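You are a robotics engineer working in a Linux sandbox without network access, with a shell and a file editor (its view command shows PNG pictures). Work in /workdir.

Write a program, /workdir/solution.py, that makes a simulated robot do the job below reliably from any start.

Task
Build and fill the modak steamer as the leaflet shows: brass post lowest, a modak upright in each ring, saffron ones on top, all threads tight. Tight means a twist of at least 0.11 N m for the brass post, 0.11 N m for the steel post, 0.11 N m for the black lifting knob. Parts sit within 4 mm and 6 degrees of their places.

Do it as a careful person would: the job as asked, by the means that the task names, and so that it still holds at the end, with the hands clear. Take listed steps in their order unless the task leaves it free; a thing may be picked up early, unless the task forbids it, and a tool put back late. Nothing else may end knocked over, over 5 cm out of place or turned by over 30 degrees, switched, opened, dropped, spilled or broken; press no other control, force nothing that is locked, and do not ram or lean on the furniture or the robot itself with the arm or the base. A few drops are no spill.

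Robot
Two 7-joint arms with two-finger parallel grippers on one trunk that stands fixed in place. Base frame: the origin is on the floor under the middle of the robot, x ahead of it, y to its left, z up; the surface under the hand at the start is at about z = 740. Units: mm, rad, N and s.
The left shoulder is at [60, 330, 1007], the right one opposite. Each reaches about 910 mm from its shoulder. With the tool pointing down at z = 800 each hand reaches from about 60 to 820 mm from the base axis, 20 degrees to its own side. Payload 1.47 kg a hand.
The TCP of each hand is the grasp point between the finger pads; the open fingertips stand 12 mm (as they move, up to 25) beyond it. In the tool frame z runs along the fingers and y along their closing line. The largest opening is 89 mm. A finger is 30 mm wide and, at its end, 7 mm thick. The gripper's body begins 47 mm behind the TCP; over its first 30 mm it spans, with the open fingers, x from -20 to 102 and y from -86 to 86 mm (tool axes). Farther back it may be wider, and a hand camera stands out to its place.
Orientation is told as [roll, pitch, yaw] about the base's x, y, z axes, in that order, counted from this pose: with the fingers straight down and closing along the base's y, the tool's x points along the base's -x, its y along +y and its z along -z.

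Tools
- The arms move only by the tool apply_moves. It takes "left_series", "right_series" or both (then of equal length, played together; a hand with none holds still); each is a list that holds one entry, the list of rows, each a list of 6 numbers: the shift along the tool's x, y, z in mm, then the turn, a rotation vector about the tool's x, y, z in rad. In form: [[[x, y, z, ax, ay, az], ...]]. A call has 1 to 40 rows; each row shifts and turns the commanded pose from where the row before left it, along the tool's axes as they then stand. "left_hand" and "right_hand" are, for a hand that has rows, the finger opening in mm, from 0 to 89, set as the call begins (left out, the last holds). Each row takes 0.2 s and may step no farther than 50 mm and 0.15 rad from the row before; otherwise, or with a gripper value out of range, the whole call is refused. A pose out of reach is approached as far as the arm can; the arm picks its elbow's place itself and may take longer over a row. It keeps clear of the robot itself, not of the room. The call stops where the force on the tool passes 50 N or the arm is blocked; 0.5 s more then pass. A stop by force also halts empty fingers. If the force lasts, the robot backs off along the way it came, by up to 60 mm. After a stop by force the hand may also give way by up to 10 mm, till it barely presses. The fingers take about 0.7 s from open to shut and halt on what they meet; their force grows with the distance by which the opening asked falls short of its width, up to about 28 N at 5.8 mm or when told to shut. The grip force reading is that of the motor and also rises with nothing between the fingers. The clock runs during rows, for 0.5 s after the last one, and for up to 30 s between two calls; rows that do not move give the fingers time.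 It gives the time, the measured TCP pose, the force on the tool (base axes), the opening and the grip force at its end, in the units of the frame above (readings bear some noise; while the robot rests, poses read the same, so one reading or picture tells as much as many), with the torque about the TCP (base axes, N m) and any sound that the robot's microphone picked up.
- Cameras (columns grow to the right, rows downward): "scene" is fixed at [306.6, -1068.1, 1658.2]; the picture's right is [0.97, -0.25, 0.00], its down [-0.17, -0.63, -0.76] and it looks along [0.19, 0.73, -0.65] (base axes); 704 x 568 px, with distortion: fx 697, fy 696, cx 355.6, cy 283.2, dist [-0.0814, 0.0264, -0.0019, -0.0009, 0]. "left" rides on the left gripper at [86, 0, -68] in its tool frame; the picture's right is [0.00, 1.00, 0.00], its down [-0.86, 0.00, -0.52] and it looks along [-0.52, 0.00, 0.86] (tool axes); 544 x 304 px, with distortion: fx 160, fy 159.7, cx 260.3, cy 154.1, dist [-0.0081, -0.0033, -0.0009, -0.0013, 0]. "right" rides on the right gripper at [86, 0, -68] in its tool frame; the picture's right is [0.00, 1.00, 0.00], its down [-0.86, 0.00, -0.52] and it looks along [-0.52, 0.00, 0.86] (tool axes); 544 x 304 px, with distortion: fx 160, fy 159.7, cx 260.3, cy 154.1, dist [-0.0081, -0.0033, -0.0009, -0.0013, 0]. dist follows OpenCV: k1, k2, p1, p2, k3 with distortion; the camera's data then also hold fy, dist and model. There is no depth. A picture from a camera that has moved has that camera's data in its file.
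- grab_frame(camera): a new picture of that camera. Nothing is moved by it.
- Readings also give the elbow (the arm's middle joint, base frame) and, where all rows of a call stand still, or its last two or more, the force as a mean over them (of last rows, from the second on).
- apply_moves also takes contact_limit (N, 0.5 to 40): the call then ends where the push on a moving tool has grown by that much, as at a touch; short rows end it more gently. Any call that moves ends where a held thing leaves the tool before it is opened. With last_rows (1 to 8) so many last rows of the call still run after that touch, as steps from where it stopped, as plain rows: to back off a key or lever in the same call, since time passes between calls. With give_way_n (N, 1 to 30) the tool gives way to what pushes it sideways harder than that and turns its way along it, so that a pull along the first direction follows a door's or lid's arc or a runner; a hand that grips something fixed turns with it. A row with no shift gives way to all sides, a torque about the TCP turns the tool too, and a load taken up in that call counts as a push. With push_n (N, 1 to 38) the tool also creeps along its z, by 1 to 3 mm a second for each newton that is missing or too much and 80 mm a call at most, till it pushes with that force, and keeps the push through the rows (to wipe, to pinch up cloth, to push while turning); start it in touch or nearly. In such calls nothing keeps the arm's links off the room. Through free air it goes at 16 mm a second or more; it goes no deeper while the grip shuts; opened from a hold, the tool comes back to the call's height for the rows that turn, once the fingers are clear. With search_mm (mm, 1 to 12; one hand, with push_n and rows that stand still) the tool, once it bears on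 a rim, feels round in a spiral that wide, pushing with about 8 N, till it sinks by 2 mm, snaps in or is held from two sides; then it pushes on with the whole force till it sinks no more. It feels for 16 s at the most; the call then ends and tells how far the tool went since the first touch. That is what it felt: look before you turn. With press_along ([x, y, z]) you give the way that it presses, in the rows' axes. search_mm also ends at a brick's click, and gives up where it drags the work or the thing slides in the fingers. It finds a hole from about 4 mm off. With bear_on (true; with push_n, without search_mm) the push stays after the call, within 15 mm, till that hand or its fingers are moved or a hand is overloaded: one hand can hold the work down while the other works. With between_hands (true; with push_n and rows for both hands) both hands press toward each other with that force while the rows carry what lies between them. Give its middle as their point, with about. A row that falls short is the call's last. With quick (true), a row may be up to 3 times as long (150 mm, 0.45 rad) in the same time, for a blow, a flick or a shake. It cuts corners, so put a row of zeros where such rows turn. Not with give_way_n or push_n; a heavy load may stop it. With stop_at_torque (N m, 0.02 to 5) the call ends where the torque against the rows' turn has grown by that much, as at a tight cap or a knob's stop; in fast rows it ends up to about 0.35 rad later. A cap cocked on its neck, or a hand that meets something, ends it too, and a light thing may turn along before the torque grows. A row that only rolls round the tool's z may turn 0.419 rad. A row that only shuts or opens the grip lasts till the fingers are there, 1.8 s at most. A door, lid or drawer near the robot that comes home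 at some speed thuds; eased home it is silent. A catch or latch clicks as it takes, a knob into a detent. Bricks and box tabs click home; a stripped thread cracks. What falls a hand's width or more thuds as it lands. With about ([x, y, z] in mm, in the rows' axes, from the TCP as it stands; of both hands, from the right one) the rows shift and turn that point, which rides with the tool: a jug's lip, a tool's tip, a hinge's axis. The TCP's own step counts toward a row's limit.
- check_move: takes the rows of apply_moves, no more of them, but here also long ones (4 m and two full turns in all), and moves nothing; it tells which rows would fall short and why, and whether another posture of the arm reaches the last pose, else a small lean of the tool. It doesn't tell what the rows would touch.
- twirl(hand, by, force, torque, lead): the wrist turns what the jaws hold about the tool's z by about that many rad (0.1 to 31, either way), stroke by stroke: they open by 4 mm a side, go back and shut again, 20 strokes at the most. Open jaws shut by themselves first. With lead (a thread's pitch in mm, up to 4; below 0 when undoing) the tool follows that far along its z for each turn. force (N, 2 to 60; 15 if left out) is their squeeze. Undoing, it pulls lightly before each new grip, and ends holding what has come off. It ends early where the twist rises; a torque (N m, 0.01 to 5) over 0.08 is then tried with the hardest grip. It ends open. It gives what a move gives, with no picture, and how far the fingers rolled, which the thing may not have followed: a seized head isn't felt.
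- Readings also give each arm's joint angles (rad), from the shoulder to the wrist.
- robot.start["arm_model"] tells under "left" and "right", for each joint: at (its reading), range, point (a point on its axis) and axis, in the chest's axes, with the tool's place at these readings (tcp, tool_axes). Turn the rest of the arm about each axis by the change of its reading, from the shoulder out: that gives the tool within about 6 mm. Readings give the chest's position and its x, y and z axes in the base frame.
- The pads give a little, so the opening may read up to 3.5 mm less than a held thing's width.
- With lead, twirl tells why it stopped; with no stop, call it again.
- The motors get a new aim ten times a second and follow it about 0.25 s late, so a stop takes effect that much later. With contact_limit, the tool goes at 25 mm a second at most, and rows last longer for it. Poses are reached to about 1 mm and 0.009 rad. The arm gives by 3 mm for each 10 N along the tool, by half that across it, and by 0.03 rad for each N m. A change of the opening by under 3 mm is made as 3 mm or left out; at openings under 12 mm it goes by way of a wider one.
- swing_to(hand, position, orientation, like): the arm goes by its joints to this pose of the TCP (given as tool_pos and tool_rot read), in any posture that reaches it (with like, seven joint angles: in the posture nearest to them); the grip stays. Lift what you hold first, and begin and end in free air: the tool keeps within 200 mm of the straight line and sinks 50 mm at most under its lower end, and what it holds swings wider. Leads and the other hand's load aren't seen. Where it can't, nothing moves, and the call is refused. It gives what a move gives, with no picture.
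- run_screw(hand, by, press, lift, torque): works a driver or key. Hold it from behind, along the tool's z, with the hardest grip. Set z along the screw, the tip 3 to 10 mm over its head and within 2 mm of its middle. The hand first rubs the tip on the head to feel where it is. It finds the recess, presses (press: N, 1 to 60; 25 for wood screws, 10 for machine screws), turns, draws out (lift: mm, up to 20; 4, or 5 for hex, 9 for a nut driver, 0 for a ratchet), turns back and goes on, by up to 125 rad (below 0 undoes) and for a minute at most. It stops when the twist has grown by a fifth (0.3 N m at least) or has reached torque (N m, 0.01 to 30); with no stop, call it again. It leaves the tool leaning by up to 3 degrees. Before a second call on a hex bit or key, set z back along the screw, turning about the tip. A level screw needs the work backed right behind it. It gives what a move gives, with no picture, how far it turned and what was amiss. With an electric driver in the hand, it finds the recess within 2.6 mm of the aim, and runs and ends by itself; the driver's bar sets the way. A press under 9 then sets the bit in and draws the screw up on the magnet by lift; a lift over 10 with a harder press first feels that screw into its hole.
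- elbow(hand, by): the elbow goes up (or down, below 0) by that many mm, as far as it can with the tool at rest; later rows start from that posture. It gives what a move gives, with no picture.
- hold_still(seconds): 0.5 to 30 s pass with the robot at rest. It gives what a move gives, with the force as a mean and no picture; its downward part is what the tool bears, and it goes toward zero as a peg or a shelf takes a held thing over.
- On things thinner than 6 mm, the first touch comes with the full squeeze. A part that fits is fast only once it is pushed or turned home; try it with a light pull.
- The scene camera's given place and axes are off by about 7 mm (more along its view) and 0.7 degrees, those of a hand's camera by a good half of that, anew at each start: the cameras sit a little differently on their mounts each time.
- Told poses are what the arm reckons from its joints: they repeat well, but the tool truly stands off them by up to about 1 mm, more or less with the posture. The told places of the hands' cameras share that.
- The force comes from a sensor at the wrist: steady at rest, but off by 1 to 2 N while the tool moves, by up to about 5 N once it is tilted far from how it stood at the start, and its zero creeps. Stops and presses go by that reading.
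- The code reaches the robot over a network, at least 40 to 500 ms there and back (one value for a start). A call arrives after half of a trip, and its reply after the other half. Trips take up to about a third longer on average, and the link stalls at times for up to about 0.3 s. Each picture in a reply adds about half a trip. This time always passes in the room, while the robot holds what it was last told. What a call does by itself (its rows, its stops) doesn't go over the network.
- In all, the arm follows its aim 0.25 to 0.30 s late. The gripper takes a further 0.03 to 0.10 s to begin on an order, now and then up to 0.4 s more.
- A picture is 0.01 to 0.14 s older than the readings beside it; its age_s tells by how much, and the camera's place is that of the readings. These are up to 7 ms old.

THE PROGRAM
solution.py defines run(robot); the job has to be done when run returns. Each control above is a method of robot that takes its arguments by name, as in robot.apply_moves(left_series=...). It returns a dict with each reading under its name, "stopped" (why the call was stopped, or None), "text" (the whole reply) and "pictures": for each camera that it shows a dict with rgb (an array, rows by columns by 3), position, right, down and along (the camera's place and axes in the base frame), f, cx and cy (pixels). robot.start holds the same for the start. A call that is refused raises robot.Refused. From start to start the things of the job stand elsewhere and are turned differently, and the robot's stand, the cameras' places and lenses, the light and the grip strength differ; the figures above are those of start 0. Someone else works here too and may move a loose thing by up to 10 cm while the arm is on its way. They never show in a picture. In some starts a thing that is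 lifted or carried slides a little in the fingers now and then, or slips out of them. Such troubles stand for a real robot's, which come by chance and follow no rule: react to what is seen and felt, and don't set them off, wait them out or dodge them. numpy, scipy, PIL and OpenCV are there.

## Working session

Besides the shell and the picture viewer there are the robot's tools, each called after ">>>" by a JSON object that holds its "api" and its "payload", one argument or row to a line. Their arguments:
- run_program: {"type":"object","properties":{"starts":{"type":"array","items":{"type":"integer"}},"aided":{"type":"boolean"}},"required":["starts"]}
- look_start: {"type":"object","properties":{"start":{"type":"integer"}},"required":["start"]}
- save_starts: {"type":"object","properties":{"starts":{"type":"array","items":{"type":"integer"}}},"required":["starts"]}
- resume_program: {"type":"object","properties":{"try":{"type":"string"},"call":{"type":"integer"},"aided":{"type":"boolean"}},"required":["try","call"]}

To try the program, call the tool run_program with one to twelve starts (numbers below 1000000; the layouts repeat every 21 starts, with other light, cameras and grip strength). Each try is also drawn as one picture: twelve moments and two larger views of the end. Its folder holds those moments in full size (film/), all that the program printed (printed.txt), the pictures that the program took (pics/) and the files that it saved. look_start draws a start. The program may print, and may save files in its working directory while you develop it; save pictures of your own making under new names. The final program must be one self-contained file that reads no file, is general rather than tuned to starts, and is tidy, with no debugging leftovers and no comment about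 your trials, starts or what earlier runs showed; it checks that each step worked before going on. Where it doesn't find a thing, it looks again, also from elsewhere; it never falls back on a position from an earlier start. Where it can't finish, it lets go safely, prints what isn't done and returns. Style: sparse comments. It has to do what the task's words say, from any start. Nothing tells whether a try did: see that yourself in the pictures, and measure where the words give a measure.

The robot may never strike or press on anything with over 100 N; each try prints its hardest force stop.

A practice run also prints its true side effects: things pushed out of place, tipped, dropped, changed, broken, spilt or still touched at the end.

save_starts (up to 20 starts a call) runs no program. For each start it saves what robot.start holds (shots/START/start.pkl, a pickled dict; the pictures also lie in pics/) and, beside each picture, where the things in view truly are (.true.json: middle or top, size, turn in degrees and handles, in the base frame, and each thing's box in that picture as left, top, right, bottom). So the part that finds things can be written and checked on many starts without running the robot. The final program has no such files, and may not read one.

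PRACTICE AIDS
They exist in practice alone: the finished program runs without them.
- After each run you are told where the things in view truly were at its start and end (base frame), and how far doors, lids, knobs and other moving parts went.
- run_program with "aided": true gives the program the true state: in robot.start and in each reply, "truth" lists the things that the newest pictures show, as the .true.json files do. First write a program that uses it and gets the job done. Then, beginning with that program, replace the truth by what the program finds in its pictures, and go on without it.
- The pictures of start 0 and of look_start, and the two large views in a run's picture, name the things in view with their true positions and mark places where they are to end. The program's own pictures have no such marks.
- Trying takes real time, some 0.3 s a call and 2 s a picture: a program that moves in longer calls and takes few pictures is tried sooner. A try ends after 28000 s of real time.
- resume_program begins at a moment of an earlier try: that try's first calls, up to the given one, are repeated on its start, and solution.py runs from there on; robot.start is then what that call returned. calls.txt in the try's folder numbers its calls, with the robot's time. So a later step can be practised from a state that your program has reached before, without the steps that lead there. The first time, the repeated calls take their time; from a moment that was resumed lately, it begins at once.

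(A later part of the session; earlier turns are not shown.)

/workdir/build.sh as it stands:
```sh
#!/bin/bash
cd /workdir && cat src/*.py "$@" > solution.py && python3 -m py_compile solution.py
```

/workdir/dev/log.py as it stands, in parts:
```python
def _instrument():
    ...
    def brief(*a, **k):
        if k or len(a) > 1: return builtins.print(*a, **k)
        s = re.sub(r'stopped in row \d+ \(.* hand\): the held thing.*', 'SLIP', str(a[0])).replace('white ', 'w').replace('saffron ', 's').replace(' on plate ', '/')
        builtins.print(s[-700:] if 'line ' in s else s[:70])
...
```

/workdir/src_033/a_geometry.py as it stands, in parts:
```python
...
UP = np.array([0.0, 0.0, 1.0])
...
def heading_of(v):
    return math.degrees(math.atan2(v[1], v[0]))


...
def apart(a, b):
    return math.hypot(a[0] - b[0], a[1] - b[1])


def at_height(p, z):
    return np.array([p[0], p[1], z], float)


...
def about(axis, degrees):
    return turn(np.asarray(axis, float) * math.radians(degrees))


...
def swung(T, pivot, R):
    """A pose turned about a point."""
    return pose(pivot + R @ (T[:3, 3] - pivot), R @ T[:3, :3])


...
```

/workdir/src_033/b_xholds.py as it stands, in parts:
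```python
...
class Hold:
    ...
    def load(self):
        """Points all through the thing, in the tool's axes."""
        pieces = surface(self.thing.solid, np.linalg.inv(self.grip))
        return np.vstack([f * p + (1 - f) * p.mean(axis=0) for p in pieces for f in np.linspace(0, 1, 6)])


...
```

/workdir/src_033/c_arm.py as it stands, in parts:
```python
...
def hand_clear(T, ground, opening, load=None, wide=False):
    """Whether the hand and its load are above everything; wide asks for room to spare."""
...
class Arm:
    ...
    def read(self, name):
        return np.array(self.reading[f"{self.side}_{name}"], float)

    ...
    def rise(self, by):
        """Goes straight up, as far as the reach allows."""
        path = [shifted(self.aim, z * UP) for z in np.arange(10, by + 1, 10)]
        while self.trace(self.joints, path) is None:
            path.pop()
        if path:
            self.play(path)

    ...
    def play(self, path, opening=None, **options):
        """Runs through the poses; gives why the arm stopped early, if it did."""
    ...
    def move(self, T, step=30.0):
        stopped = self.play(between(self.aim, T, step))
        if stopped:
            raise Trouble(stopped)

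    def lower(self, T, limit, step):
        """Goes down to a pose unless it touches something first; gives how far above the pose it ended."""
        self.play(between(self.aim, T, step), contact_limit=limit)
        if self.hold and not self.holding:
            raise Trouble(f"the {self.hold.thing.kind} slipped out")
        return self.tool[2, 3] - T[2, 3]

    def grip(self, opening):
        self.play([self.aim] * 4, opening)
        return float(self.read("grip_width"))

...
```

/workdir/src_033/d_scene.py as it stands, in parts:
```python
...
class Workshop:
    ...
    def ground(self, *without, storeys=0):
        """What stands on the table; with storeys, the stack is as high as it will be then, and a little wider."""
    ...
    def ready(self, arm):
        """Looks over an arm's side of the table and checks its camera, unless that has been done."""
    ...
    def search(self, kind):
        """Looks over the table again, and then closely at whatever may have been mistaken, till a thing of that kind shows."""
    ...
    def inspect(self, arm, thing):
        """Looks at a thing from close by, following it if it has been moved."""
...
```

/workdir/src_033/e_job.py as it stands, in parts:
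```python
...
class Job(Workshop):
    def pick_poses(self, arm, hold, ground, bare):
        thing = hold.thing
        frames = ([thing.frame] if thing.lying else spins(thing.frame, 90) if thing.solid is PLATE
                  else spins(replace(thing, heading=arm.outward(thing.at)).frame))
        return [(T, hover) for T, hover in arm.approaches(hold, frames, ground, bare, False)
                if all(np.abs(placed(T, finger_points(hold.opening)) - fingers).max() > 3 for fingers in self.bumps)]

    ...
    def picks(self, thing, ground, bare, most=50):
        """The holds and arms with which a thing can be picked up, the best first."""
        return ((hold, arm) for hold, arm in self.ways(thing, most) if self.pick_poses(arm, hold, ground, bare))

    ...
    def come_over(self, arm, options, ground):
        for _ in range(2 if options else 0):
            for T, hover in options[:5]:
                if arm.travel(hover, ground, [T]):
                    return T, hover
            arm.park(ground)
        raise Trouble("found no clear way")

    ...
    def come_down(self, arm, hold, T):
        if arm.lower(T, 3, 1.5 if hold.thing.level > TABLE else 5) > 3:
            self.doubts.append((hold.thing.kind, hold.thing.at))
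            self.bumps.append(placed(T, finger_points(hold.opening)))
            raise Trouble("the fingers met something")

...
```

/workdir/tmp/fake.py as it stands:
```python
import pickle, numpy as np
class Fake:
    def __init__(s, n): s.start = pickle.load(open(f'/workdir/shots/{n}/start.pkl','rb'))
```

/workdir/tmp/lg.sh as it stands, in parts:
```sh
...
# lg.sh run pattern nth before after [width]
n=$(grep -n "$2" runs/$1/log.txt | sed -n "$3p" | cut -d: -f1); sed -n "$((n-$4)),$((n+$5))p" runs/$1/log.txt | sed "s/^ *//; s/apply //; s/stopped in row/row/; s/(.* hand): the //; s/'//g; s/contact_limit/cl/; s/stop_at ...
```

```bash
cd /workdir; cat runs/033_start39/printed.txt | cut -c1-200; n=$(grep -n "#654 " runs/033_start39/log.txt | cut -d: -f1); sed -n "$n,\$p" runs/033_start39/log.txt | grep -v "^ *holes\|^ *fit\|plan" | sed "s/^ *//; s/apply //; s/stopped in row/row/; s/(.* hand): the //; s/'//g; s/contact_limit/cl/; s/  */ /g; s/ Tz [-0-9.]*//; s/left_hand\|right_hand/h/" | cut -c1-130 | head -150; ls runs/033_start39
```

```text
smodak: a modak does not stand in the middle of its ring
smodak: missed the smodak
the steamer is built and filled
calls 792 pics 149 t 1793.2
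#654 r 5 [593.6, -91.5, 1022.3] F [0.9, 0.2, -0.1] w 88.7 0.0 t1526 
> add_modak saffron modak
> fetch saffron modak .
> inspect right saffron modak@610.1,-23.7 h0
< inspect saffron modak@610.1,-23.7 h0
> pick right hold(saffron modak@610.1,-23.7 h0 w38)
#655 r 4 {h: 48.0} [593.8, -91.8, 1022.1] F [0.7, 0.4, -0.2] w 48.0 0.1 t1528 
#656 r 5 [610.3, -23.9, 973.6] F [0.6, 0.2, 0.2] w 48.0 0.2 t1530 
#657 pic 119
#658 r 33 {cl: 3} [610.7, -23.6, 924.4] F [0.6, 0.3, 0.3] w 48.0 0.1 t1538 
#659 r 4 {h: 37.1} [610.7, -23.6, 924.7] F [0.5, 0.3, 0.2] w 39.1 0.0 t1540 STOP row 4 held thing left the tool; the commanded pos
#660 r 2 [610.7, -23.6, 924.7] F [0.3, 0.3, 0.2] w 36.9 1.4 t1541 
#661 r 4 {h: 43.1} [610.7, -23.6, 924.7] F [0.7, 0.3, 0.2] w 42.8 0.0 t1543 
#662 r 4 {h: 36.56} [610.7, -23.6, 924.7] F [0.7, 0.5, 0.1] w 37.2 0.6 t1545 
#663 r 2 [610.7, -23.6, 924.7] F [0.5, 0.4, 0.1] w 37.2 0.1 t1546 
#664 r 4 {h: 42.56} [610.7, -23.6, 924.7] F [0.6, 0.3, 0.3] w 41.9 0.1 t1548 
#665 r 4 {h: 35.66} [610.7, -23.6, 924.9] F [0.5, 0.3, 0.3] w 38.1 0.1 t1549 STOP row 4 held thing left the tool; the commanded po
#666 r 2 [610.7, -23.5, 924.9] F [0.7, 0.4, 0.3] w 35.6 2.0 t1551 
#667 r 4 {h: 41.66} [610.7, -23.6, 924.9] F [0.7, 0.2, 0.2] w 41.5 0.0 t1552 
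#668 r 4 {h: 35.24} [610.7, -23.6, 924.9] F [0.6, 0.2, 0.2] w 36.0 1.2 t1554 
#669 r 2 [610.7, -23.6, 924.9] F [0.5, 0.3, 0.4] w 36.0 0.8 t1555 
#670 r 4 {h: 41.24} [610.7, -23.6, 924.9] F [0.4, 0.3, 0.2] w 40.9 0.0 t1557 
#671 r 4 {h: 34.58} [610.6, -23.7, 924.8] F [0.3, 0.4, 0.1] w 35.6 1.4 t1559 STOP row 4 held thing left the tool; the commanded po
#672 r 2 [610.6, -23.7, 924.8] F [0.6, 0.4, -0.1] w 35.6 2.1 t1560 
#673 r 4 {h: 40.58} [610.6, -23.7, 924.8] F [0.6, 0.4, 0.3] w 40.3 0.0 t1561 
#674 r 4 {h: 34.18} [610.6, -23.6, 924.9] F [0.4, 0.4, 0.3] w 35.3 2.0 t1563 STOP row 4 held thing left the tool; the commanded po
#675 r 2 [610.6, -23.6, 924.9] F [0.6, 0.3, 0.3] w 34.7 2.3 t1564 
#676 r 4 {h: 40.18} [610.6, -23.6, 924.9] F [0.5, 0.5, 0.4] w 39.7 0.1 t1566 
#677 r 4 {h: 48.0} [610.6, -23.6, 924.9] F [0.6, 0.3, 0.2] w 47.7 0.0 t1568 
!! missed the saffron modak
!! missed the saffron modak
!! missed the saffron modak
> recover
#678 r 5 [610.7, -23.2, 975.0] F [0.7, 0.3, 0.1] w 47.7 0.1 t1570 
> find_fallen saffron modak
> park .
#679 r 17 [375.4, -576.2, 1069.8] F [0.6, 0.3, 0.2] w 47.7 0.1 t1574 
> survey left
#680 l 5 [345.2, 556.7, 975.2] F [0.0, -0.1, -0.1] w 88.7 0.1 t1576 
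#681 pic 120
#682 l 7 [566.9, 570.6, 974.8] F [-0.3, -0.2, -0.1] w 88.7 0.1 t1578 
#683 pic 121
#684 l 7 [754.4, 567.6, 963.3] F [0.0, 0.1, 0.0] w 88.7 0.0 t1581 
#685 pic 122
#686 l 8 [780.3, 339.6, 974.8] F [-0.2, -0.1, -0.2] w 88.7 0.1 t1584 
#687 pic 123
#688 l 7 [560.5, 339.9, 975.0] F [0.0, 0.1, 0.1] w 88.7 0.1 t1586 
#689 pic 124
#690 l 8 [330.6, 337.9, 975.1] F [0.1, 0.1, 0.1] w 88.7 0.1 t1589 
#691 pic 125
#692 l 8 [343.8, 121.4, 975.3] F [-0.1, 0.3, 0.1] w 88.7 0.0 t1592 
#693 pic 126
#694 l 7 [567.2, 108.5, 974.7] F [-0.1, 0.1, 0.1] w 88.7 0.0 t1594 
#695 pic 127
#696 l 7 [753.9, 110.4, 962.2] F [-0.3, 0.1, 0.5] w 88.7 0.0 t1597 
#697 pic 128
< survey .
> park .
#698 l 16 [374.8, 576.6, 1070.2] F [0.0, 0.3, -0.2] w 88.7 0.0 t1602 
> survey right
#699 r 4 {h: 89.0} [375.5, -576.0, 1069.8] F [0.8, 0.4, 0.3] w 88.3 0.1 t1604 
#700 r 6 [335.7, -435.6, 974.9] F [0.5, 0.4, 0.3] w 88.3 0.1 t1606 
#701 pic 129
#702 r 8 [562.7, -444.4, 975.5] F [0.7, 0.1, 0.2] w 88.3 0.0 t1609 
#703 pic 130
#704 r 7 [781.5, -448.2, 975.8] F [0.7, 0.3, 0.4] w 88.3 0.1 t1612 
#705 pic 131
#706 r 8 [781.5, -201.9, 975.6] F [0.7, 0.2, 0.2] w 88.3 0.1 t1614 
#707 pic 132
#708 r 7 [563.1, -207.1, 975.1] F [0.7, 0.2, 0.2] w 88.3 0.0 t1617 
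#709 pic 133
#710 r 8 [335.6, -217.1, 974.3] F [0.8, 0.2, 0.1] w 88.3 0.0 t1620 
#711 pic 134
< survey .
> park .
#712 r 11 [376.1, -576.6, 1070.1] F [0.6, 0.1, 0.1] w 88.3 0.1 t1623 
> check_rings left
> find_stack left
#713 l 15 [548.2, 57.1, 970.7] F [-0.2, 0.0, 0.5] w 88.7 0.1 t1627 
#714 pic 135
< find_stack .
top T[609.21 25.05 895.2 ][0. 0. 4.4]
> ring_offset left 0 . 3.4
< ring_offset [-1. -2.]
< check_rings True
#715 l 14 [631.2, 90.8, 979.9] F [0.0, 0.2, 0.0] w 88.7 0.1 t1631 
#716 pic 136
#717 l 10 [573.5, 84.0, 980.4] F [-0.1, 0.2, 0.4] w 88.7 0.2 t1634 
#718 pic 137
#719 l 18 [565.1, -29.2, 980.8] F [0.4, -0.1, -0.1] w 88.7 0.1 t1639 
#720 pic 138
stray saffron modak@612.2,-20.0 h264 lying 0.59
> add_modak saffron modak
> fetch saffron modak .
> inspect left saffron modak@609.2,-23.0 h0
< inspect saffron modak@609.2,-23.0 h0
> pick left hold(saffron modak@609.2,-23.0 h0 w38)
#721 l 4 {h: 48.0} [565.2, -29.1, 980.9] F [0.2, -0.2, 0.0] w 48.0 0.1 t1647 
#722 l 26 [609.3, -22.8, 974.1] F [-0.1, 0.0, 0.0] w 48.0 0.1 t1653 
#723 pic 139
#724 l 33 {cl: 3} [609.3, -22.8, 924.5] F [0.1, 0.1, 0.2] w 48.0 0.2 t1661 
#725 l 4 {h: 37.1} [609.2, -22.9, 924.7] F [-0.1, 0.2, 0.1] w 36.9 0.1 t1663 
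#726 l 2 [609.2, -22.9, 924.7] F [-0.2, 0.4, 0.3] w 36.9 0.0 t1664 
#727 l 4 {h: 43.1} [609.2, -22.9, 924.7] F [0.0, 0.1, 0.2] w 42.8 0.2 t1666 
#728 l 4 {h: 36.2} [609.2, -22.9, 924.7] F [-0.2, 0.3, 0.3] w 36.3 0.7 t1667 
#729 l 2 [609.2, -22.9, 924.7] F [0.0, 0.1, 0.2] w 36.3 0.7 t1669 
#730 l 4 {h: 42.2} [609.2, -22.9, 924.7] F [0.1, 0.0, 0.2] w 41.9 0.0 t1670 
#731 l 4 {h: 35.51} [609.2, -22.9, 924.7] F [-0.1, 0.2, 0.4] w 36.0 1.2 t1672 
#732 l 2 [609.2, -22.9, 924.7] F [0.0, 0.0, 0.4] w 36.0 2.0 t1673 
#733 l 4 {h: 41.51} [609.2, -22.9, 924.7] F [-0.1, 0.0, 0.0] w 41.5 0.1 t1675 
#734 l 4 {h: 35.1} [609.2, -22.9, 924.7] F [0.1, 0.4, 0.2] w 35.6 2.5 t1677 
#735 l 2 [609.2, -22.9, 924.7] F [0.1, 0.1, 0.1] w 35.6 1.7 t1678 
#736 l 4 {h: 41.1} [609.2, -22.9, 924.7] F [-0.1, 0.1, 0.1] w 41.5 0.0 t1680 
#737 l 4 {h: 34.62} [609.2, -22.9, 924.8] F [0.1, 0.2, 0.2] w 35.6 2.1 t1681 
#738 l 2 [609.2, -22.9, 924.8] F [0.0, 0.2, 0.2] w 35.6 3.0 t1682 
#739 l 4 [608.9, -23.7, 972.7] F [-0.5, -0.2, -1.0] w 35.6 2.2 t1684 
< fetch left
> find_stack left
#740 l 14 [484.9, 61.3, 969.5] F [-0.3, 0.0, -0.4] w 35.6 2.8 t1688 
#741 pic 140
< find_stack .
top T[608.47 23.92 895.2 ][0. 0. 4.5]
> set_down left .
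#742 l 14 [612.2, -25.3, 973.8] F [0.0, -0.1, -0.2] w 35.6 2.7 t1692 
#743 l 8 {cl: 3} [613.2, -25.5, 937.6] F [0.1, -0.2, 0.2] w 35.6 2.2 t1694 
#744 l 16 {cl: 1.5} [612.8, -25.8, 924.4] F [-0.1, 0.4, 0.4] w 35.6 2.9 t1698 STOP row 16 force on the tool changed by as much as 
> let_go left T[612.43 -25.93 974.28][ 0. 0. 94.5]
#745 l 4 {h: 45.5} [612.9, -25.8, 924.4] F [-0.2, 0.2, 0.0] w 45.3 0.1 t1700 
#746 l 4 [612.7, -25.8, 974.5] F [0.0, 0.2, -0.4] w 45.3 0.1 t1702 
> check_rings left 3.4
> find_stack left
#747 l 4 {h: 89.0} [612.8, -25.8, 974.5] F [0.1, 0.0, 0.0] w 88.3 0.0 t1704 
#748 l 5 [588.9, 91.1, 970.5] F [-0.1, 0.1, 0.2] w 88.3 0.0 t1706 
#749 pic 141
< find_stack .
top T[609.55 24.81 895.2 ][0. 0. 4.4]
> ring_offset left 0 . 3.4
< ring_offset [-1.25 -2.5 ]
> ring_offset left 3 . 3.4
< ring_offset [-1.75 -0.25]
< check_rings True
> add_modak saffron modak
> clear_plate
> fetch saffron modak .
> park .
#750 l 18 [374.5, 576.6, 1070.8] F [0.2, -0.2, -0.1] w 88.3 0.1 t1711 
#751 swing l 0 {hand: left} [375.2, 576.7, 1070.3] F [0.1, 0.0, -0.2] w 88.3 0.2 t1712 
> inspect right saffron modak@609.5,-164.2 h0
#752 r 14 [542.5, -183.8, 817.1] F [0.6, 0.3, 0.2] w 88.3 0.1 t1716 
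#753 pic 142
calls.txt
film
film.png
log.txt
pics
printed.txt
scenery.npz
shots.pkl
solution.py
```

```bash
cd /workdir; ls shots | head -30; python3 - <<'E'
import json,glob
f=glob.glob('/workdir/shots/0/**/*scene*.true.json',recursive=True)[0]
d=json.load(open(f))
print(type(d)); 
L=d if isinstance(d,list) else d.get('things',d)
for t in L:
    if 'modak' in json.dumps(t)[:80]: print(t); break
print(L[0])
E
```

```text
0
1
10
11
12
13
14
15
16
17
18
19
2
20
3
4
5
6
7
8
9
<class 'dict'>
{'name': 'white modak', 'centre': [519.0, -171.0, 761.0], 'size': [40.0, 40.0, 43.0], 'yaw': -167.0, 'tilt': 0, 'foot_top_z': [740.0, 783.0]}
{'name': 'steamer base', 'centre': [620.0, -50.0, 763.0], 'size': [166.0, 166.0, 46.0], 'yaw': -90.0, 'tilt': 0, 'foot_top_z': [740.0, 786.0], 'box': [361, 249, 420, 308]}
```

```bash
cd /workdir; cat > dev/e17.py <<'E'


def _inject():
    def work(self):
        arm = self.arms[0]; self.ready(arm)
        def truth(at):
            r = arm.robot.grab_frame(camera='scene')
            L = r['truth']; L = L.get('things', L) if isinstance(L, dict) else L
            if isinstance(L, dict): L = [t for v in L.values() for t in (v['things'] if isinstance(v, dict) else v)]
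            L = [t for t in L if 'modak' in t['name'] and apart(t['centre'], at) < 15]
            if not L:
                r = arm.robot.grab_frame(camera='left'); L = r['truth']; L = L.get('things', L) if isinstance(L, dict) else L
                L = [t for t in L if 'modak' in t['name'] and apart(t['centre'], at) < 15]
            if not L: return '?'
            t = L[0]
            return '[%s %s y%s t%s]' % (','.join('%.0f' % v for v in t['centre']), ','.join('%.0f' % v for v in t['size']), t['yaw'], t['tilt'])
        ms = sorted((t for t in self.things if 'modak' in t.kind), key=lambda t: abs(apart(t.at, arm.shoulder) - 540))
        for k in range(5):
            while ms:
                try:
                    m = self.inspect(arm, ms.pop(0)); ground, bare = self.ground(), self.ground(m)
                    hold = next(h for h, a in self.picks(m, ground, bare)); arm.grip(53)
                    T, hover = self.come_over(arm, self.pick_poses(arm, hold, ground, bare), ground)
                    self.come_down(arm, hold, T)
                except (Trouble, StopIteration): continue
                out = ['tool yaw %.0f tilt %.0f' % (heading_of(T[:3, 1]), math.degrees(math.acos(min(1, -T[2, 2])))), truth(m.at)]
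                def close(a, show=True):
                    arm.grip(a + 6); arm.grip(a); S = 'S' if arm.reading['stopped'] else ''
                    arm.play([arm.aim] * 2); out.append('%s%.1f>%.1f/%.1f' % (S, a, arm.read('grip_width'), arm.read('grasp_force')))
                    if show: out.append(truth(m.at))
                for a in (37.1, 36.5, 36, 35.5): close(a, a in (37.1, 35.5))
                close(37.1, False)
                print(*out, flush=True); out = ['   turned']
                for ang in (8, 16, 30, 60):
                    arm.grip(53); S = swung(T, at_height(m.at, 750), about(UP, ang))
                    if not hand_clear(S, bare, 53): break
                    arm.move(S); out.append('%d:' % ang); close(37.1, False)
                out.append(truth(m.at))
                print(*out, flush=True)
                arm.grip(53); arm.rise(70); break
    Job.work = work


_inject()
E
./build.sh dev/log.py dev/e17.py
```

```text
(no output)
```

>>> {"api": "run_program", "payload": {
  "starts": [39],
  "aided": true
}}

```text
start 39: the program ran to its end; ended at 367 s after 225 calls; force stops 0; side effects: none; picture: runs/036_start39/film.png
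truly, at the start (base frame, mm): steamer base middle [614.0, 25.0, 763.0], turned -83.0 degrees; steamer plate middle [541.0, 252.0, 747.0], turned -114.0 degrees; white modak middle [678.0, -294.0, 761.0], turned -108.0 degrees; white modak middle [537.0, -290.0, 761.0], turned 8.0 degrees; white modak middle [607.0, -321.0, 761.0], turned -162.0 degrees; white modak middle [805.0, -184.0, 761.0], turned 1.0 degrees; steamer plate middle [635.0, 551.0, 747.0], turned 60.0 degrees; white modak middle [384.0, -85.0, 761.0], turned 21.0 degrees; white modak middle [872.0, -348.0, 761.0], turned -179.0 degrees; white modak middle [764.0, -301.0, 761.0], turned 91.0 degrees; white modak middle [773.0, -54.0, 761.0], turned -80.0 degrees; steamer plate middle [798.0, 303.0, 747.0], turned -71.0 degrees; saffron modak middle [478.0, -37.0, 761.0], turned 11.0 degrees; saffron modak middle [472.0, -191.0, 761.0], turned -64.0 degrees; saffron modak middle [611.0, -163.0, 761.0], turned -12.0 degrees; saffron modak middle [693.0, -205.0, 761.0], turned 104.0 degrees
truly, at the end (base frame, mm): steamer base middle [611.0, 92.0, 763.0], turned -83.0 degrees; steamer plate middle [541.0, 252.0, 747.0], turned -114.0 degrees; white modak middle [678.0, -294.0, 761.0], turned -108.0 degrees; white modak middle [537.0, -290.0, 761.0], turned 8.0 degrees; white modak middle [607.0, -321.0, 761.0], turned -162.0 degrees; white modak middle [805.0, -184.0, 761.0], turned 1.0 degrees; steamer plate middle [635.0, 551.0, 747.0], turned 60.0 degrees; white modak middle [383.0, -86.0, 761.0], turned 22.0 degrees; white modak middle [872.0, -348.0, 761.0], turned -179.0 degrees; white modak middle [764.0, -301.0, 761.0], turned 91.0 degrees; white modak middle [773.0, -53.0, 761.0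], turned -81.0 degrees; steamer plate middle [798.0, 303.0, 747.0], turned -71.0 degrees; saffron modak middle [477.0, -36.0, 761.0], turned 11.0 degrees; saffron modak middle [472.0, -191.0, 761.0], turned -64.0 degrees; saffron modak middle [611.0, -162.0, 761.0], turned -12.0 degrees; saffron modak middle [693.0, -205.0, 761.0], turned 104.0 degrees
tool yaw -131 tilt 0 [478,-37,761 40,40,43 y11.0 t0] 37.1>38.4/2.9 [477,-37,762 40,40,43 y11.0 t0] 36.5>38.1/4.6 36.0>37.5/6.3 35.5>37.5/6.3 [477,-37,762 40,40,43 y11.0 t0] 37.1>38.4/2.9
   turned 8: 37.1>38.1/2.3 16: 37.1>38.4/3.4 30: 37.1>38.4/3.4 60: 37.1>38.4/2.4 [477,-36,762 40,40,43 y11.0 t0]
tool yaw -142 tilt 0 [384,-85,761 40,40,43 y21.0 t0] 37.1>38.1/2.4 [384,-86,762 40,40,43 y21.0 t0] 36.5>37.2/4.8 36.0>37.2/5.1 35.5>37.2/4.6 [383,-86,762 40,40,43 y22.0 t0] 37.1>37.5/2.8
   turned 8: 37.1>38.1/4.2 16: 37.1>38.4/4.1 30: 37.1>38.1/1.5 60: 37.1>37.5/2.8 [383,-86,761 40,40,43 y22.0 t0]
tool yaw -132 tilt 8 [611,-163,761 40,40,43 y-12.0 t0] 37.1>38.4/3.6 [611,-164,762 40,40,43 y-12.0 t0] 36.5>38.4/3.7 36.0>38.1/5.4 35.5>37.5/8.5 [611,-164,762 40,40,43 y-12.0 t0] 37.1>38.4/3.7
   turned 8: 37.1>38.4/2.6 16: 37.1>37.5/1.5 30: 37.1>38.4/4.2 60: 37.1>38.4/3.2 [611,-162,762 40,40,43 y-12.0 t0]
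tool yaw -118 tilt 22 [773,-54,761 40,40,43 y-80.0 t0] 37.1>38.4/2.8 [773,-55,762 40,40,43 y-80.0 t0] 36.5>37.5/4.5 36.0>37.2/6.8 35.5>37.5/5.9 [773,-55,762 40,40,43 y-80.0 t0] 37.1>38.1/3.0
   turned 8: 37.1>38.4/2.8 16: 37.1>38.4/2.8 30: 37.1>37.5/2.4 60: 37.1>37.5/1.6 [773,-53,762 40,40,43 y-81.0 t0]
not done: plate, brass post, wmodak, wmodak, wmodak, wmodak, plate, st
calls 225 pics 36 t 366.7
```

```bash
cd /workdir; python3 - <<'E'
import re,glob,collections
rows=collections.Counter(); out=[]
for f in sorted(glob.glob('runs/03[1235]*/log.txt')):
    L=open(f).read().split('\n')
    for i,l in enumerate(L):
        m=re.search(r"apply . 4 \{'\w+_hand': (3\d\.\d+)\} (\[.*?\]) F (\[.*?\]).* w (\S+) (\S+) t(\d+) STOP stopped in row (\d)",l)
        if m and float(m.group(1))<38:
            n=re.search(r"F (\[.*?\]).* w (\S+) (\S+) t",L[i+1])
            out.append('%s a%s row%s w%s/%s F%s -> %s/%s'%(f[5:-8],m.group(1),m.group(7),m.group(4),m.group(5),m.group(3),n.group(2) if n else '',n.group(3) if n else ''))
print(len(out)); print('\n'.join(out[-45:]))
E
grep -n "held thing left" runs/035_start39/calls.txt | head -3; head -c 1500 runs/035_start39/calls.txt
```

```text
39
031_start10 a37.1 row4 w38.1/2.6 F[-0.2, -0.9, -0.3] -> 38.1/3.1
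031_start14 a37.1 row4 w35.3/19.4 F[0.4, -0.1, 0.9] -> 37.6/0.6
031_start14 a36.39 row4 w36.7/1.7 F[0.5, -0.2, 0.5] -> 36.7/2.3
032_start18 a30.12 row4 w31.3/3.3 F[-0.3, 0.1, 0.9] -> 31.3/2.3
032_start20 a37.1 row4 w38.4/1.5 F[-0.4, 1.0, -0.4] -> 38.4/3.6
033_start32 a36.68 row4 w38.0/2.3 F[0.2, -0.3, 0.2] -> 38.0/2.8
033_start32 a36.6 row4 w38.0/3.6 F[0.3, -0.4, 0.5] -> 37.6/3.6
033_start32 a36.18 row4 w38.0/2.8 F[0.0, -0.4, 0.3] -> 37.6/1.9
033_start32 a37.1 row4 w38.0/1.7 F[-0.3, -0.3, 0.3] -> 38.0/1.2
033_start32 a37.1 row4 w38.0/2.5 F[0.6, -0.4, 0.4] -> 38.0/2.6
033_start33 a37.1 row4 w38.1/0.5 F[1.9, 2.0, 0.1] -> 38.1/1.2
033_start36 a37.1 row4 w38.5/2.5 F[0.2, -0.1, 0.5] -> 38.1/2.8
033_start38 a37.1 row4 w37.7/0.8 F[0.4, 0.1, -0.6] -> 37.7/0.9
033_start38 a36.08 row4 w36.9/1.0 F[0.3, 0.1, -0.5] -> 36.9/1.0
033_start38 a35.45 row4 w36.4/2.9 F[0.2, 0.1, -0.4] -> 36.4/2.6
033_start38 a36.08 row4 w36.9/1.8 F[0.2, 1.0, -0.1] -> 36.9/2.3
033_start39 a36.68 row4 w37.5/1.0 F[-0.1, 0.4, 0.4] -> 37.5/1.5
033_start39 a36.16 row4 w36.9/0.4 F[-0.1, 0.4, 0.6] -> 36.9/0.8
033_start39 a35.5 row4 w37.5/0.0 F[-0.1, 0.4, 0.6] -> 35.6/2.4
033_start39 a37.1 row4 w38.1/2.1 F[0.3, 0.0, 0.1] -> 37.5/1.8
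033_start39 a36.64 row4 w38.8/0.1 F[0.1, 0.0, 0.1] -> 36.9/1.4
033_start39 a35.48 row4 w36.3/1.5 F[0.3, -0.2, 0.3] -> 36.3/2.2
033_start39 a37.1 row4 w37.5/0.3 F[0.0, 0.3, 0.1] -> 37.5/1.2
033_start39 a36.52 row4 w38.8/0.1 F[0.2, 0.1, 0.1] -> 36.9/2.3
033_start39 a37.1 row4 w39.1/0.0 F[0.5, 0.3, 0.2] -> 36.9/1.4
033_start39 a35.66 row4 w38.1/0.1 F[0.5, 0.3, 0.3] -> 35.6/2.0
033_start39 a34.58 row4 w35.6/1.4 F[0.3, 0.4, 0.1] -> 35.6/2.1
033_start39 a34.18 row4 w35.3/2.0 F[0.4, 0.4, 0.3] -> 34.7/2.3
033_start41 a36.2 row4 w37.2/1.8 F[0.8, 0.1, -0.3] -> 37.2/1.4
033_start41 a35.66 row4 w36.4/2.3 F[0.8, 0.1, -0.2] -> 36.4/2.5
033_start41 a37.1 row4 w38.0/0.7 F[-0.3, -0.3, -0.4] -> 38.0/1.1
033_start41 a36.5 row4 w37.6/1.3 F[-0.2, -0.2, -0.2] -> 37.6/1.4
033_start41 a35.95 row4 w37.2/2.3 F[-0.3, -0.2, -0.3] -> 37.2/2.4
035_start36 a37.1 row4 w38.7/3.9 F[0.1, -0.3, 0.3] -> 38.7/4.0
035_start39 a36.5 row4 w37.2/1.2 F[0.3, -0.4, 0.2] -> 37.2/1.3
035_start39 a36.0 row4 w36.9/0.9 F[0.0, -0.3, 0.0] -> 36.9/0.7
035_start39 a35.5 row4 w36.3/0.4 F[0.2, -0.1, 0.3] -> 36.3/0.2
035_start39 a36.5 row4 w36.9/5.6 F[0.3, 0.0, 0.4] -> 38.4/0.0
035_start39 a36.5 row4 w37.2/3.0 F[-0.5, 0.0, 0.2] -> 37.2/2.8
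1 6.5 s apply_moves
2 8.4 s swing_to
3 15.0 s apply_moves
4 16.4 s swing_to
5 18.2 s apply_moves
6 18.5 s grab_frame
7 20.8 s apply_moves
8 21.1 s grab_frame
9 23.4 s apply_moves
10 23.6 s grab_frame
11 26.2 s apply_moves
12 26.4 s grab_frame
13 28.7 s apply_moves
14 29.0 s grab_frame
15 31.5 s apply_moves
16 31.7 s grab_frame
17 34.2 s apply_moves
18 34.5 s grab_frame
19 36.8 s apply_moves
20 37.0 s grab_frame
21 39.3 s apply_moves
22 39.6 s grab_frame
23 44.7 s apply_moves
24 45.0 s grab_frame
25 47.9 s apply_moves
26 48.1 s grab_frame
27 51.3 s apply_moves
28 51.5 s grab_frame
29 55.6 s apply_moves
30 55.9 s grab_frame
31 58.9 s apply_moves
32 59.2 s grab_frame
33 62.4 s apply_moves
34 62.6 s grab_frame
35 66.6 s apply_moves
36 66.8 s grab_frame
37 69.1 s apply_moves
38 72.9 s apply_moves
39 75.7 s apply_moves
40 77.4 s apply_moves
41 79.2 s apply_moves
42 80.3 s apply_moves
43 81.9 s apply_moves
44 83.7 s apply_moves
45 84.8 s apply_moves
46 86.4 s apply_moves
47 88.2 s apply_moves
48 89.3 s apply_moves
49 91.1 s apply_moves
50 92.9 s apply_moves
51 94.0 s apply_moves
52 96.2 s apply_moves
53 98.2 s apply_moves
54 99.4 s apply_moves
55 101.2 s apply_moves
56 102.9 s apply_moves
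57 104.1 s apply_moves
58 105.9 s apply_moves
59 107.6 s apply_moves
60 108.8 s apply_moves
61 110.5 s apply_moves
62 112.1 s apply_moves
63 113.2 s apply_moves
64 115.0 s apply_moves
65 116.6 s apply_moves
66 117.8 s apply_moves
67 119.5 s apply_moves
68 120.7 s apply_moves
69 122.7 s apply_moves
```

```bash
cd /workdir; cat runs/033_start38/printed.txt | cut -c1-100 | uniq -c; grep -n "STOP\|sound\|heard\|> pick\|!!" runs/033_start38/log.txt | grep -v "torque\|twist" | sed "s/ \+/ /g; s/apply //; s/stopped in row/row/; s/(.* hand): the //; s/'//g; s/contact_limit/cl/; s/ Tz [-0-9.]*//; s/left_hand\|right_hand/h/" | cut -c1-135 | uniq -f1 | sed -n '1,110p'
```

```text
      1 wmodak: a modak does not stand in the middle of its ring
      2 steel post: SLIP
      1 wmodak: SLIP
     11 wmodak: cannot get at the wmodak
      1 not done: wmodak, plate, knob, smodak, smodak, smodak, smodak
      1 calls 668 pics 159 t 1562.2
64: > pick left hold(plate@457.8,168.2 h39 w3)
166: > pick left hold(brass post@646.7,209.0 h-151 lying w22)
179: #103 l 16 {cl: 2.5} [579.1, 208.6, 767.8] F [0.5, -0.2, 0.2] w 21.6 27.9 t222 STOP row 14 force on the tool changed by as much as 
195: > pick left hold(brass post@581.9,208.8 h122 lying w22)
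208: #119 l 16 {cl: 2.5} [565.6, 198.5, 782.7] F [0.9, 0.6, 0.3] w 22.1 28.0 t261 STOP row 15 force on the tool changed by as much as w
224: > pick left hold(brass post@584.0,208.5 h0 w22)
247: #140 l 21 {cl: 2.5} [679.3, 34.5, 832.2] F [0.5, -0.1, -0.7] w 22.1 28.1 t310 STOP row 13 force on the tool changed by as much as 
304: > pick left hold(white modak@388.1,-215.8 h0 w38)
322: #194 l 16 {cl: 1.5} [729.6, 29.2, 804.9] F [0.1, 0.3, -0.5] w 38.0 2.6 t487 STOP row 15 force on the tool changed by as much as wa
349: > pick left hold(white modak@427.0,-143.2 h0 w38)
367: #213 l 17 {cl: 1.5} [685.0, 82.9, 804.3] F [0.1, 0.1, 0.0] w 38.5 2.9 t527 STOP row 13 force on the tool changed by as much as was
399: > pick right hold(white modak@730.4,-98.5 h0 w38)
417: #234 r 17 {cl: 1.5} [679.1, -16.7, 805.3] F [-0.1, 0.5, 0.2] w 38.7 3.3 t573 STOP row 13 force on the tool changed by as much as w
438: !! a modak does not stand in the middle of its ring
451: > pick right hold(white modak@678.9,-20.6 h0 w38)
469: #254 r 16 {cl: 1.5} [678.1, -11.2, 801.9] F [0.1, 0.3, 0.4] w 38.7 3.9 t622 STOP row 15 force on the tool changed by as much as wa
500: > pick right hold(white modak@444.9,-34.0 h0 w38)
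518: #273 r 16 {cl: 1.5} [631.6, 37.4, 803.9] F [0.2, 0.4, 0.4] w 38.5 3.5 t664 STOP row 13 force on the tool changed by as much as was
552: > pick left hold(plate@580.7,401.1 h62 w3)
579: #296 l 21 {cl: 2.5} [622.6, 85.6, 874.6] F [-0.3, 0.4, -2.1] w 3.1 25.8 t711 STOP row 11 force on the tool changed by as much as w
614: > pick right hold(steel post@769.6,-174.0 h275 lying w72)
627: #322 r 16 {cl: 2.5} [558.2, -441.3, 764.1] F [0.5, 0.5, 0.0] w 72.0 27.8 t777 STOP row 14 force on the tool changed by as much as 
642: > pick right hold(steel post@561.0,-440.5 h123 lying w22)
650: #333 r 17 [461.6, -249.3, 835.0] F [0.3, 0.3, -0.1] w 0.0 23.0 t801 STOP row 8 held thing left the tool; the commanded pose is now
651: !! row 8 held thing left the tool; the commanded pose is now the measured one
714: > pick right hold(steel post@489.9,-287.0 h119 lying w22)
727: #385 r 16 {cl: 2.5} [414.6, -107.5, 781.2] F [0.3, 0.5, -0.2] w 22.1 27.0 t906 STOP row 16 force on the tool changed by as much as
745: > pick left hold(steel post@405.0,-123.2 h0 w22)
757: #402 l 4 [404.6, -122.9, 848.1] F [0.0, 0.3, -0.5] w 0.0 22.6 t948 STOP row 4 held thing left the tool; the commanded pose is now 
758: !! row 4 held thing left the tool; the commanded pose is now the measured one
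831: > pick left hold(steel post@406.4,-122.0 h0 w22)
854: #462 l 19 {cl: 2.5} [680.6, 33.8, 893.0] F [-1.5, 0.7, -0.8] w 21.6 28.3 t1068 STOP row 12 force on the tool changed by as much as
913: > pick left hold(white modak@518.9,-163.1 h0 w38)
918: #511 l 4 {h: 37.1} [516.9, -161.4, 770.3] F [0.4, 0.1, -0.6] w 37.7 0.8 t1234 STOP row 4 held thing left the tool; the commanded p
924: #517 l 4 {h: 36.08} [516.6, -161.6, 770.6] F [0.3, 0.1, -0.5] w 36.9 1.0 t1245 STOP row 4 held thing left the tool; the commanded 
927: #520 l 4 {h: 35.45} [516.6, -161.6, 770.7] F [0.2, 0.1, -0.4] w 36.4 2.9 t1250 STOP row 4 held thing left the tool; the commanded 
940: #527 l 17 {cl: 1.5} [729.5, 25.7, 866.5] F [0.2, 0.2, 0.1] w 36.4 2.3 t1268 STOP row 15 force on the tool changed by as much as wa
967: > pick left hold(white modak@571.7,-240.4 h0 w38)
985: #546 l 17 {cl: 1.5} [689.4, 85.4, 868.3] F [-0.2, 0.3, -0.5] w 38.5 2.4 t1310 STOP row 14 force on the tool changed by as much as 
1017: > pick right hold(white modak@647.2,-186.4 h0 w38)
1027: #563 r 10 [677.7, -97.5, 908.8] F [0.3, 1.0, -0.3] w 36.9 0.1 t1346 STOP row 10 held thing left the tool; the commanded pose is n
1028: !! row 10 held thing left the tool; the commanded pose is now the measured one
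1112: !! cannot get at the white modak
1131: > pick right hold(white modak@820.5,-116.1 h0 w38)
1142: #620 r 4 {h: 36.08} [817.7, -116.9, 772.6] F [0.2, 1.0, -0.1] w 36.9 1.8 t1458 STOP row 4 held thing left the tool; the commanded
1158: #630 r 16 {cl: 1.5} [675.8, -19.9, 868.7] F [0.3, 1.1, 0.1] w 36.9 2.6 t1479 STOP row 13 force on the tool changed by as much as 
1198: !! cannot get at the white modak
```

View /workdir/runs/033_start38/film.png

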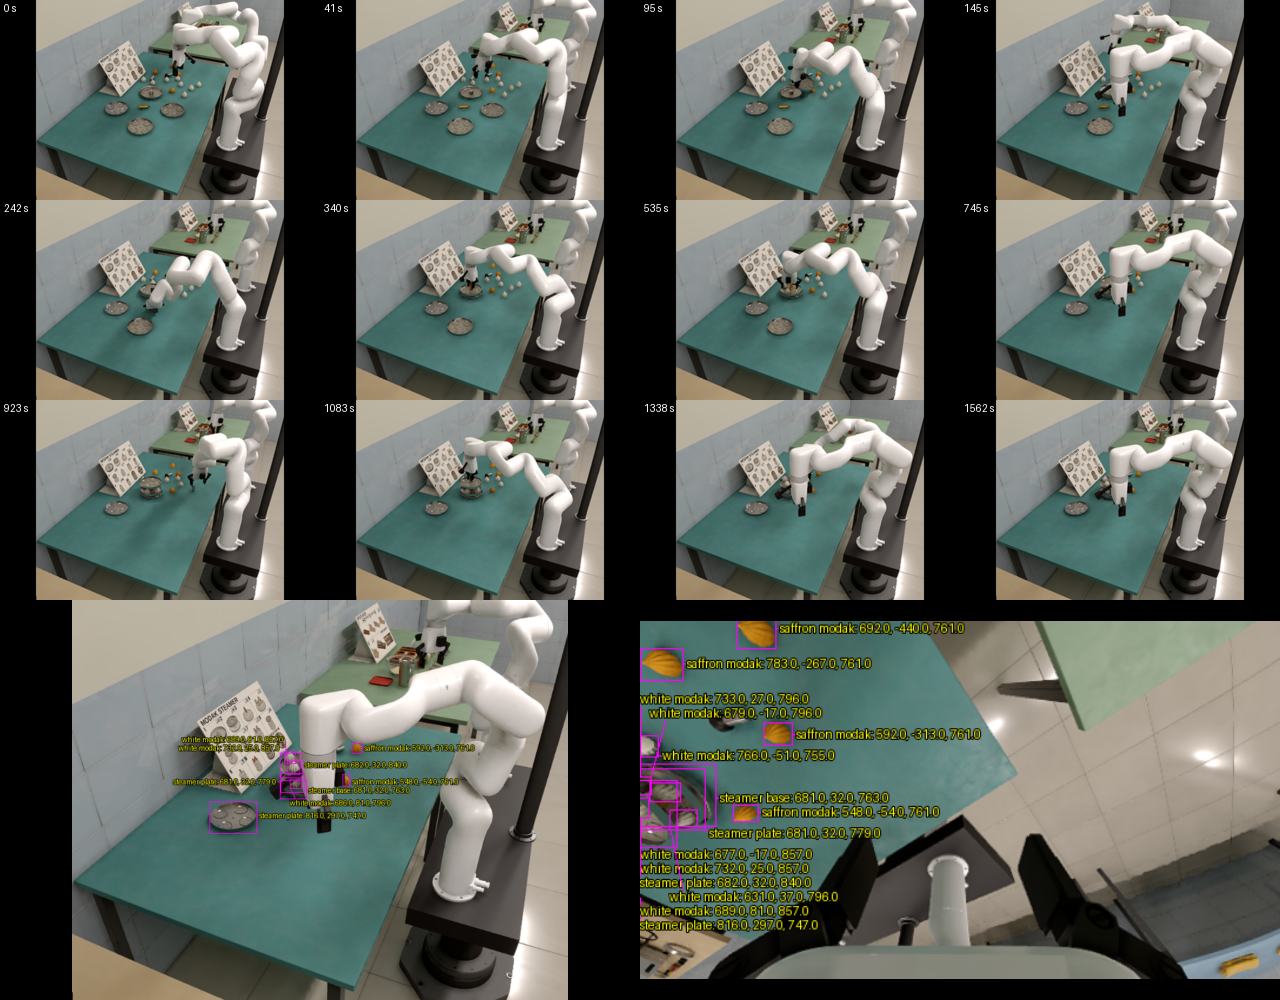

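```bash
cd /workdir; printf 'def run(robot):\n    print("idle")\n' > solution.py
```

```text
(no output)
```

>>> {"api": "resume_program", "payload": {
  "try": "033_start38",
  "call": 556
}}

```text
start 38: the program ran to its end; ended at 1332 s after 0 calls; force stops 0; side effects: modak broken; picture: runs/037_start38/film.png
truly, at the start (base frame, mm): steamer base middle [680.0, 34.0, 763.0], turned -87.0 degrees; steamer plate middle [458.0, 168.0, 747.0], turned -141.0 degrees; white modak middle [646.0, -187.0, 761.0], turned 158.0 degrees; white modak middle [819.0, -116.0, 761.0], turned 91.0 degrees; white modak middle [518.0, -163.0, 761.0], turned -172.0 degrees; white modak middle [729.0, -99.0, 761.0], turned -12.0 degrees; steamer plate middle [581.0, 401.0, 747.0], turned -117.0 degrees; white modak middle [444.0, -34.0, 761.0], turned -87.0 degrees; white modak middle [571.0, -241.0, 761.0], turned 19.0 degrees; white modak middle [427.0, -144.0, 761.0], turned -15.0 degrees; white modak middle [388.0, -216.0, 761.0], turned -127.0 degrees; steamer plate middle [816.0, 297.0, 747.0], turned -90.0 degrees; saffron modak middle [548.0, -54.0, 761.0], turned -142.0 degrees; saffron modak middle [592.0, -313.0, 761.0], turned -30.0 degrees; saffron modak middle [783.0, -267.0, 761.0], turned 88.0 degrees; saffron modak middle [692.0, -440.0, 761.0], turned -107.0 degrees
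truly, at the end (base frame, mm): steamer base middle [681.0, 32.0, 763.0], turned -91.0 degrees; steamer plate middle [681.0, 32.0, 779.0], turned -94.0 degrees; white modak middle [646.0, -187.0, 761.0], turned 158.0 degrees; white modak middle [732.0, 25.0, 857.0], turned -133.0 degrees; white modak middle [679.0, -17.0, 796.0], turned 66.0 degrees; steamer plate middle [682.0, 32.0, 840.0], turned -98.0 degrees; white modak middle [631.0, 37.0, 796.0], turned -129.0 degrees; white modak middle [689.0, 81.0, 857.0], turned -30.0 degrees; white modak middle [686.0, 81.0, 796.0], turned -56.0 degrees; white modak middle [733.0, 27.0, 796.0], turned -75.0 degrees; steamer plate middle [816.0, 297.0, 747.0], turned -90.0 degrees; saffron modak middle [548.0, -54.0, 761.0], turned -142.0 degrees; saffron modak middle [592.0, -313.0, 761.0], turned -30.0 degrees; saffron modak middle [783.0, -267.0, 761.0], turned 88.0 degrees; saffron modak middle [692.0, -440.0, 761.0], turned -107.0 degrees; brass post middle [681.0, 32.0, 811.0], turned -174.0 degrees
idle
```

>>> {"api": "resume_program", "payload": {
  "try": "033_start38",
  "call": 510
}}

```text
start 38: the program ran to its end; ended at 1231 s after 0 calls; force stops 0; side effects: none; picture: runs/038_start38/film.png
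truly, at the start (base frame, mm): steamer base middle [680.0, 34.0, 763.0], turned -87.0 degrees; steamer plate middle [458.0, 168.0, 747.0], turned -141.0 degrees; white modak middle [646.0, -187.0, 761.0], turned 158.0 degrees; white modak middle [819.0, -116.0, 761.0], turned 91.0 degrees; white modak middle [518.0, -163.0, 761.0], turned -172.0 degrees; white modak middle [729.0, -99.0, 761.0], turned -12.0 degrees; steamer plate middle [581.0, 401.0, 747.0], turned -117.0 degrees; white modak middle [444.0, -34.0, 761.0], turned -87.0 degrees; white modak middle [571.0, -241.0, 761.0], turned 19.0 degrees; white modak middle [427.0, -144.0, 761.0], turned -15.0 degrees; white modak middle [388.0, -216.0, 761.0], turned -127.0 degrees; steamer plate middle [816.0, 297.0, 747.0], turned -90.0 degrees; saffron modak middle [548.0, -54.0, 761.0], turned -142.0 degrees; saffron modak middle [592.0, -313.0, 761.0], turned -30.0 degrees; saffron modak middle [783.0, -267.0, 761.0], turned 88.0 degrees; saffron modak middle [692.0, -440.0, 761.0], turned -107.0 degrees
truly, at the end (base frame, mm): steamer base middle [681.0, 32.0, 763.0], turned -91.0 degrees; steamer plate middle [681.0, 32.0, 779.0], turned -94.0 degrees; white modak middle [646.0, -187.0, 761.0], turned 158.0 degrees; white modak middle [819.0, -116.0, 761.0], turned 91.0 degrees; white modak middle [518.0, -163.0, 761.0], turned -172.0 degrees; white modak middle [679.0, -17.0, 796.0], turned 66.0 degrees; steamer plate middle [682.0, 32.0, 840.0], turned -98.0 degrees; white modak middle [631.0, 37.0, 796.0], turned -129.0 degrees; white modak middle [571.0, -241.0, 761.0], turned 19.0 degrees; white modak middle [686.0, 81.0, 796.0], turned -56.0 degrees; white modak middle [733.0, 27.0, 796.0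], turned -75.0 degrees; steamer plate middle [816.0, 297.0, 747.0], turned -90.0 degrees; saffron modak middle [548.0, -54.0, 761.0], turned -142.0 degrees; saffron modak middle [592.0, -313.0, 761.0], turned -30.0 degrees; saffron modak middle [783.0, -267.0, 761.0], turned 88.0 degrees; saffron modak middle [692.0, -440.0, 761.0], turned -107.0 degrees
idle
```

```bash
cd /workdir; cat tmp/off.py; cat tmp/pv.py; grep -n -A14 "> inspect left white modak@51" runs/033_start38/log.txt | cut -c1-150 | head -24
```

```text
import sys,time,glob,json,pickle,os
sys.path.insert(0,'/workdir/tmp')
from fake import Fake
for f in sorted(glob.glob('/workdir/src/*.py')): exec(compile(open(f).read(),f,'exec'))
np.set_printoptions(precision=2, suppress=True, linewidth=200)
CAMR=np.array([[0,1,0],[-0.856,0,-0.517],[-0.517,0,0.856]]).T
class FakeArm:
    def __init__(s,side): s.side=side; s.mount=np.eye(4); s.opening=89; s.tool=np.eye(4)
def load(f, arm, opening=89):
    d=json.load(open(f[:-4]+'.json')); d['rgb']=cv2.imread(f)[:,:,::-1].copy()
    R=np.array([d['right'],d['down'],d['along']]).T@CAMR.T
    arm.tool=pose(np.array(d['position'])-R@CAMERA,R); arm.opening=opening
    p=Picture(d,arm); p.name=f; return p
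def load_run(run):
    arms={s:FakeArm(s) for s in('left','right')}
    return [load(f,arms[f.split('_')[-1][:-4]]) for f in sorted(glob.glob(run+'/pics/*.png')) if '/000_' not in f and 'scene' not in f], arms
def truth(s):
    t=json.load(open(f'/workdir/shots/{s%21}/pics/000_scene.true.json'))
    return t if isinstance(t,list) else t.get('things',t)
def top(im): return np.ascontiguousarray(im[::-1,::-1])
def load_cal(run):
    ps,arms=load_run(run); m,log=pickle.load(open(run+'/log.pkl','rb'))
    for s in arms: arms[s].mount=m[s]
    return ps,arms,log
def surveys(ps): return [p for p in ps if p.told[2,3]>1010]
def shots(run):
    """pictures of a logged run, with context"""
    S=pickle.load(open(run+'/shots.pkl','rb')); fs=[f for f in sorted(glob.glob(run+'/pics/*.png'),key=lambda f:int(os.path.basename(f).split('_')[0])) if '/000_' not in f]
    assert len(fs)==len(S),(len(fs),len(S)); out=[]; last={s['side']:s['mount'] for s in S}
    for f,s in zip(fs,S):
        a=FakeArm(s['side']); a.mount=last[s['side']]; a.tool=s['tool']; a.load=s['load']; a.read=lambda n,s=s:s['opening']
        d=json.load(open(f[:-4]+'.json')); d['rgb']=cv2.imread(f)[:,:,::-1].copy()
        p=Picture(d,a); p.name=f; p.info=s; out.append(p)
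    return out
def job_at(run,p):
    """a Job as it was when a picture was taken"""
    j=Job.__new__(Job); s=p.info; j.things=[Thing(*t) for t in s['things']]; j.top=s['top']; j.doubts=[]; j.rod,j.filled,j.built=s['above'] if isinstance(s['above'],tuple) else (next(('knob' if len(so)==3 else 'steel post' for so,at in s['above'] if apart(at,(0,0))<5),None),[int(np.argmin([apart(at,r) for r in RINGS])) for so,at in s['above'] if apart(at,(0,0))>5],[]); j.scenery=np.load(run+'/scenery.npz')['s']
    class R: start=Fake(int(run.split('start')[-1])%21).start
    j.arms=[Arm(R,'left'),Arm(R,'right')]; j.working=j.arms[0]
    for a in j.arms: a.calibrated=True
    return j
def chart_view(j,ps,c,r=200,k=2):
    ch=Chart(ps,j.stack_parts()); th,rest=things_in(ch); (i0,j0),(i1,j1)=cell_of(np.array(c[:2])-r),cell_of(np.array(c[:2])+r)
    a=ch.rgb.clip(0,255).astype(np.uint8)[...,::-1].copy(); b=np.dstack([(ch.cover*200).astype(np.uint8)]*3); b[rest,2]=255; b[~ch.seen]=(90,0,0)
    return np.hstack([cv2.resize(top(x[i0:i1,j0:j1]),(400,400),interpolation=cv2.INTER_NEAREST) for x in(a,b)]),[(t.kind,t.at.round(),round(t.heading),t.lying) for t in th if apart(t.at,c)<r]
exec(open('/workdir/tmp/off.py').read())
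# pv.py run pic pic ... (1-based as in the log) ; run can repeat
ims=[];run=None
for a in sys.argv[1:]:
    if 'start' in a: run='/workdir/runs/'+a; fs=[f for f in sorted(glob.glob(run+'/pics/*.png'),key=lambda f:int(os.path.basename(f).split('_')[0])) if '/000_' not in f]
    else:
        im=cv2.imread(fs[int(a)-1]); cv2.putText(im,run.split('/')[-1]+' '+a,(4,296),0,.5,(0,0,255)); ims.append(im)
c=min(3,len(ims)) if len(ims)!=4 else 2
while len(ims)%c: ims.append(ims[0]*0)
cv2.imwrite('/workdir/tmp/o.png',np.vstack([np.hstack(ims[i:i+c]) for i in range(0,len(ims),c)]))
905:   > inspect left white modak@519.7,-162.9 h0
906-    #504 apply l 4 {'left_hand': 89.0} [680.5, 34.3, 947.8] F [0.2, 0.1, -0.3] Tz 0.0 w 88.4 0.0 t1219 
907-    #505 apply l 12  [472.4, -111.7, 815.1] F [0.1, 0.1, -0.7] Tz -0.01 w 88.4 0.2 t1223 
908-    #506 pic 119
909-    fit white modak@518.9,-163.1 h0 0.043
910-   < inspect white modak@518.9,-163.1 h0
911-   > plan white modak@518.9,-163.1 h0 .
912-   < plan plan(left tilt 8 w38 -> None)
913-   > pick left hold(white modak@518.9,-163.1 h0 w38)
914-    #507 apply l 4 {'left_hand': 53.0} [472.3, -111.7, 815.3] F [0.1, 0.1, -0.7] Tz -0.01 w 53.6 0.1 t1226 
915-    #508 apply l 4  [516.6, -160.6, 817.2] F [0.1, 0.3, -0.4] Tz -0.01 w 53.6 0.1 t1228 
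916-    #509 pic 120
917-    #510 apply l 10 {'contact_limit': 3} [517.0, -161.2, 769.8] F [0.1, 0.2, -0.4] Tz 0.0 w 53.6 0.1 t1231 
918-    #511 apply l 4 {'left_hand': 37.1} [516.9, -161.4, 770.3] F [0.4, 0.1, -0.6] Tz -0.01 w 37.7 0.8 t1234 STOP stopped in row 4 (left hand): the 
919-    #512 apply l 2  [516.9, -161.4, 770.3] F [0.2, 0.1, -0.6] Tz 0.0 w 37.7 0.9 t1235 
```

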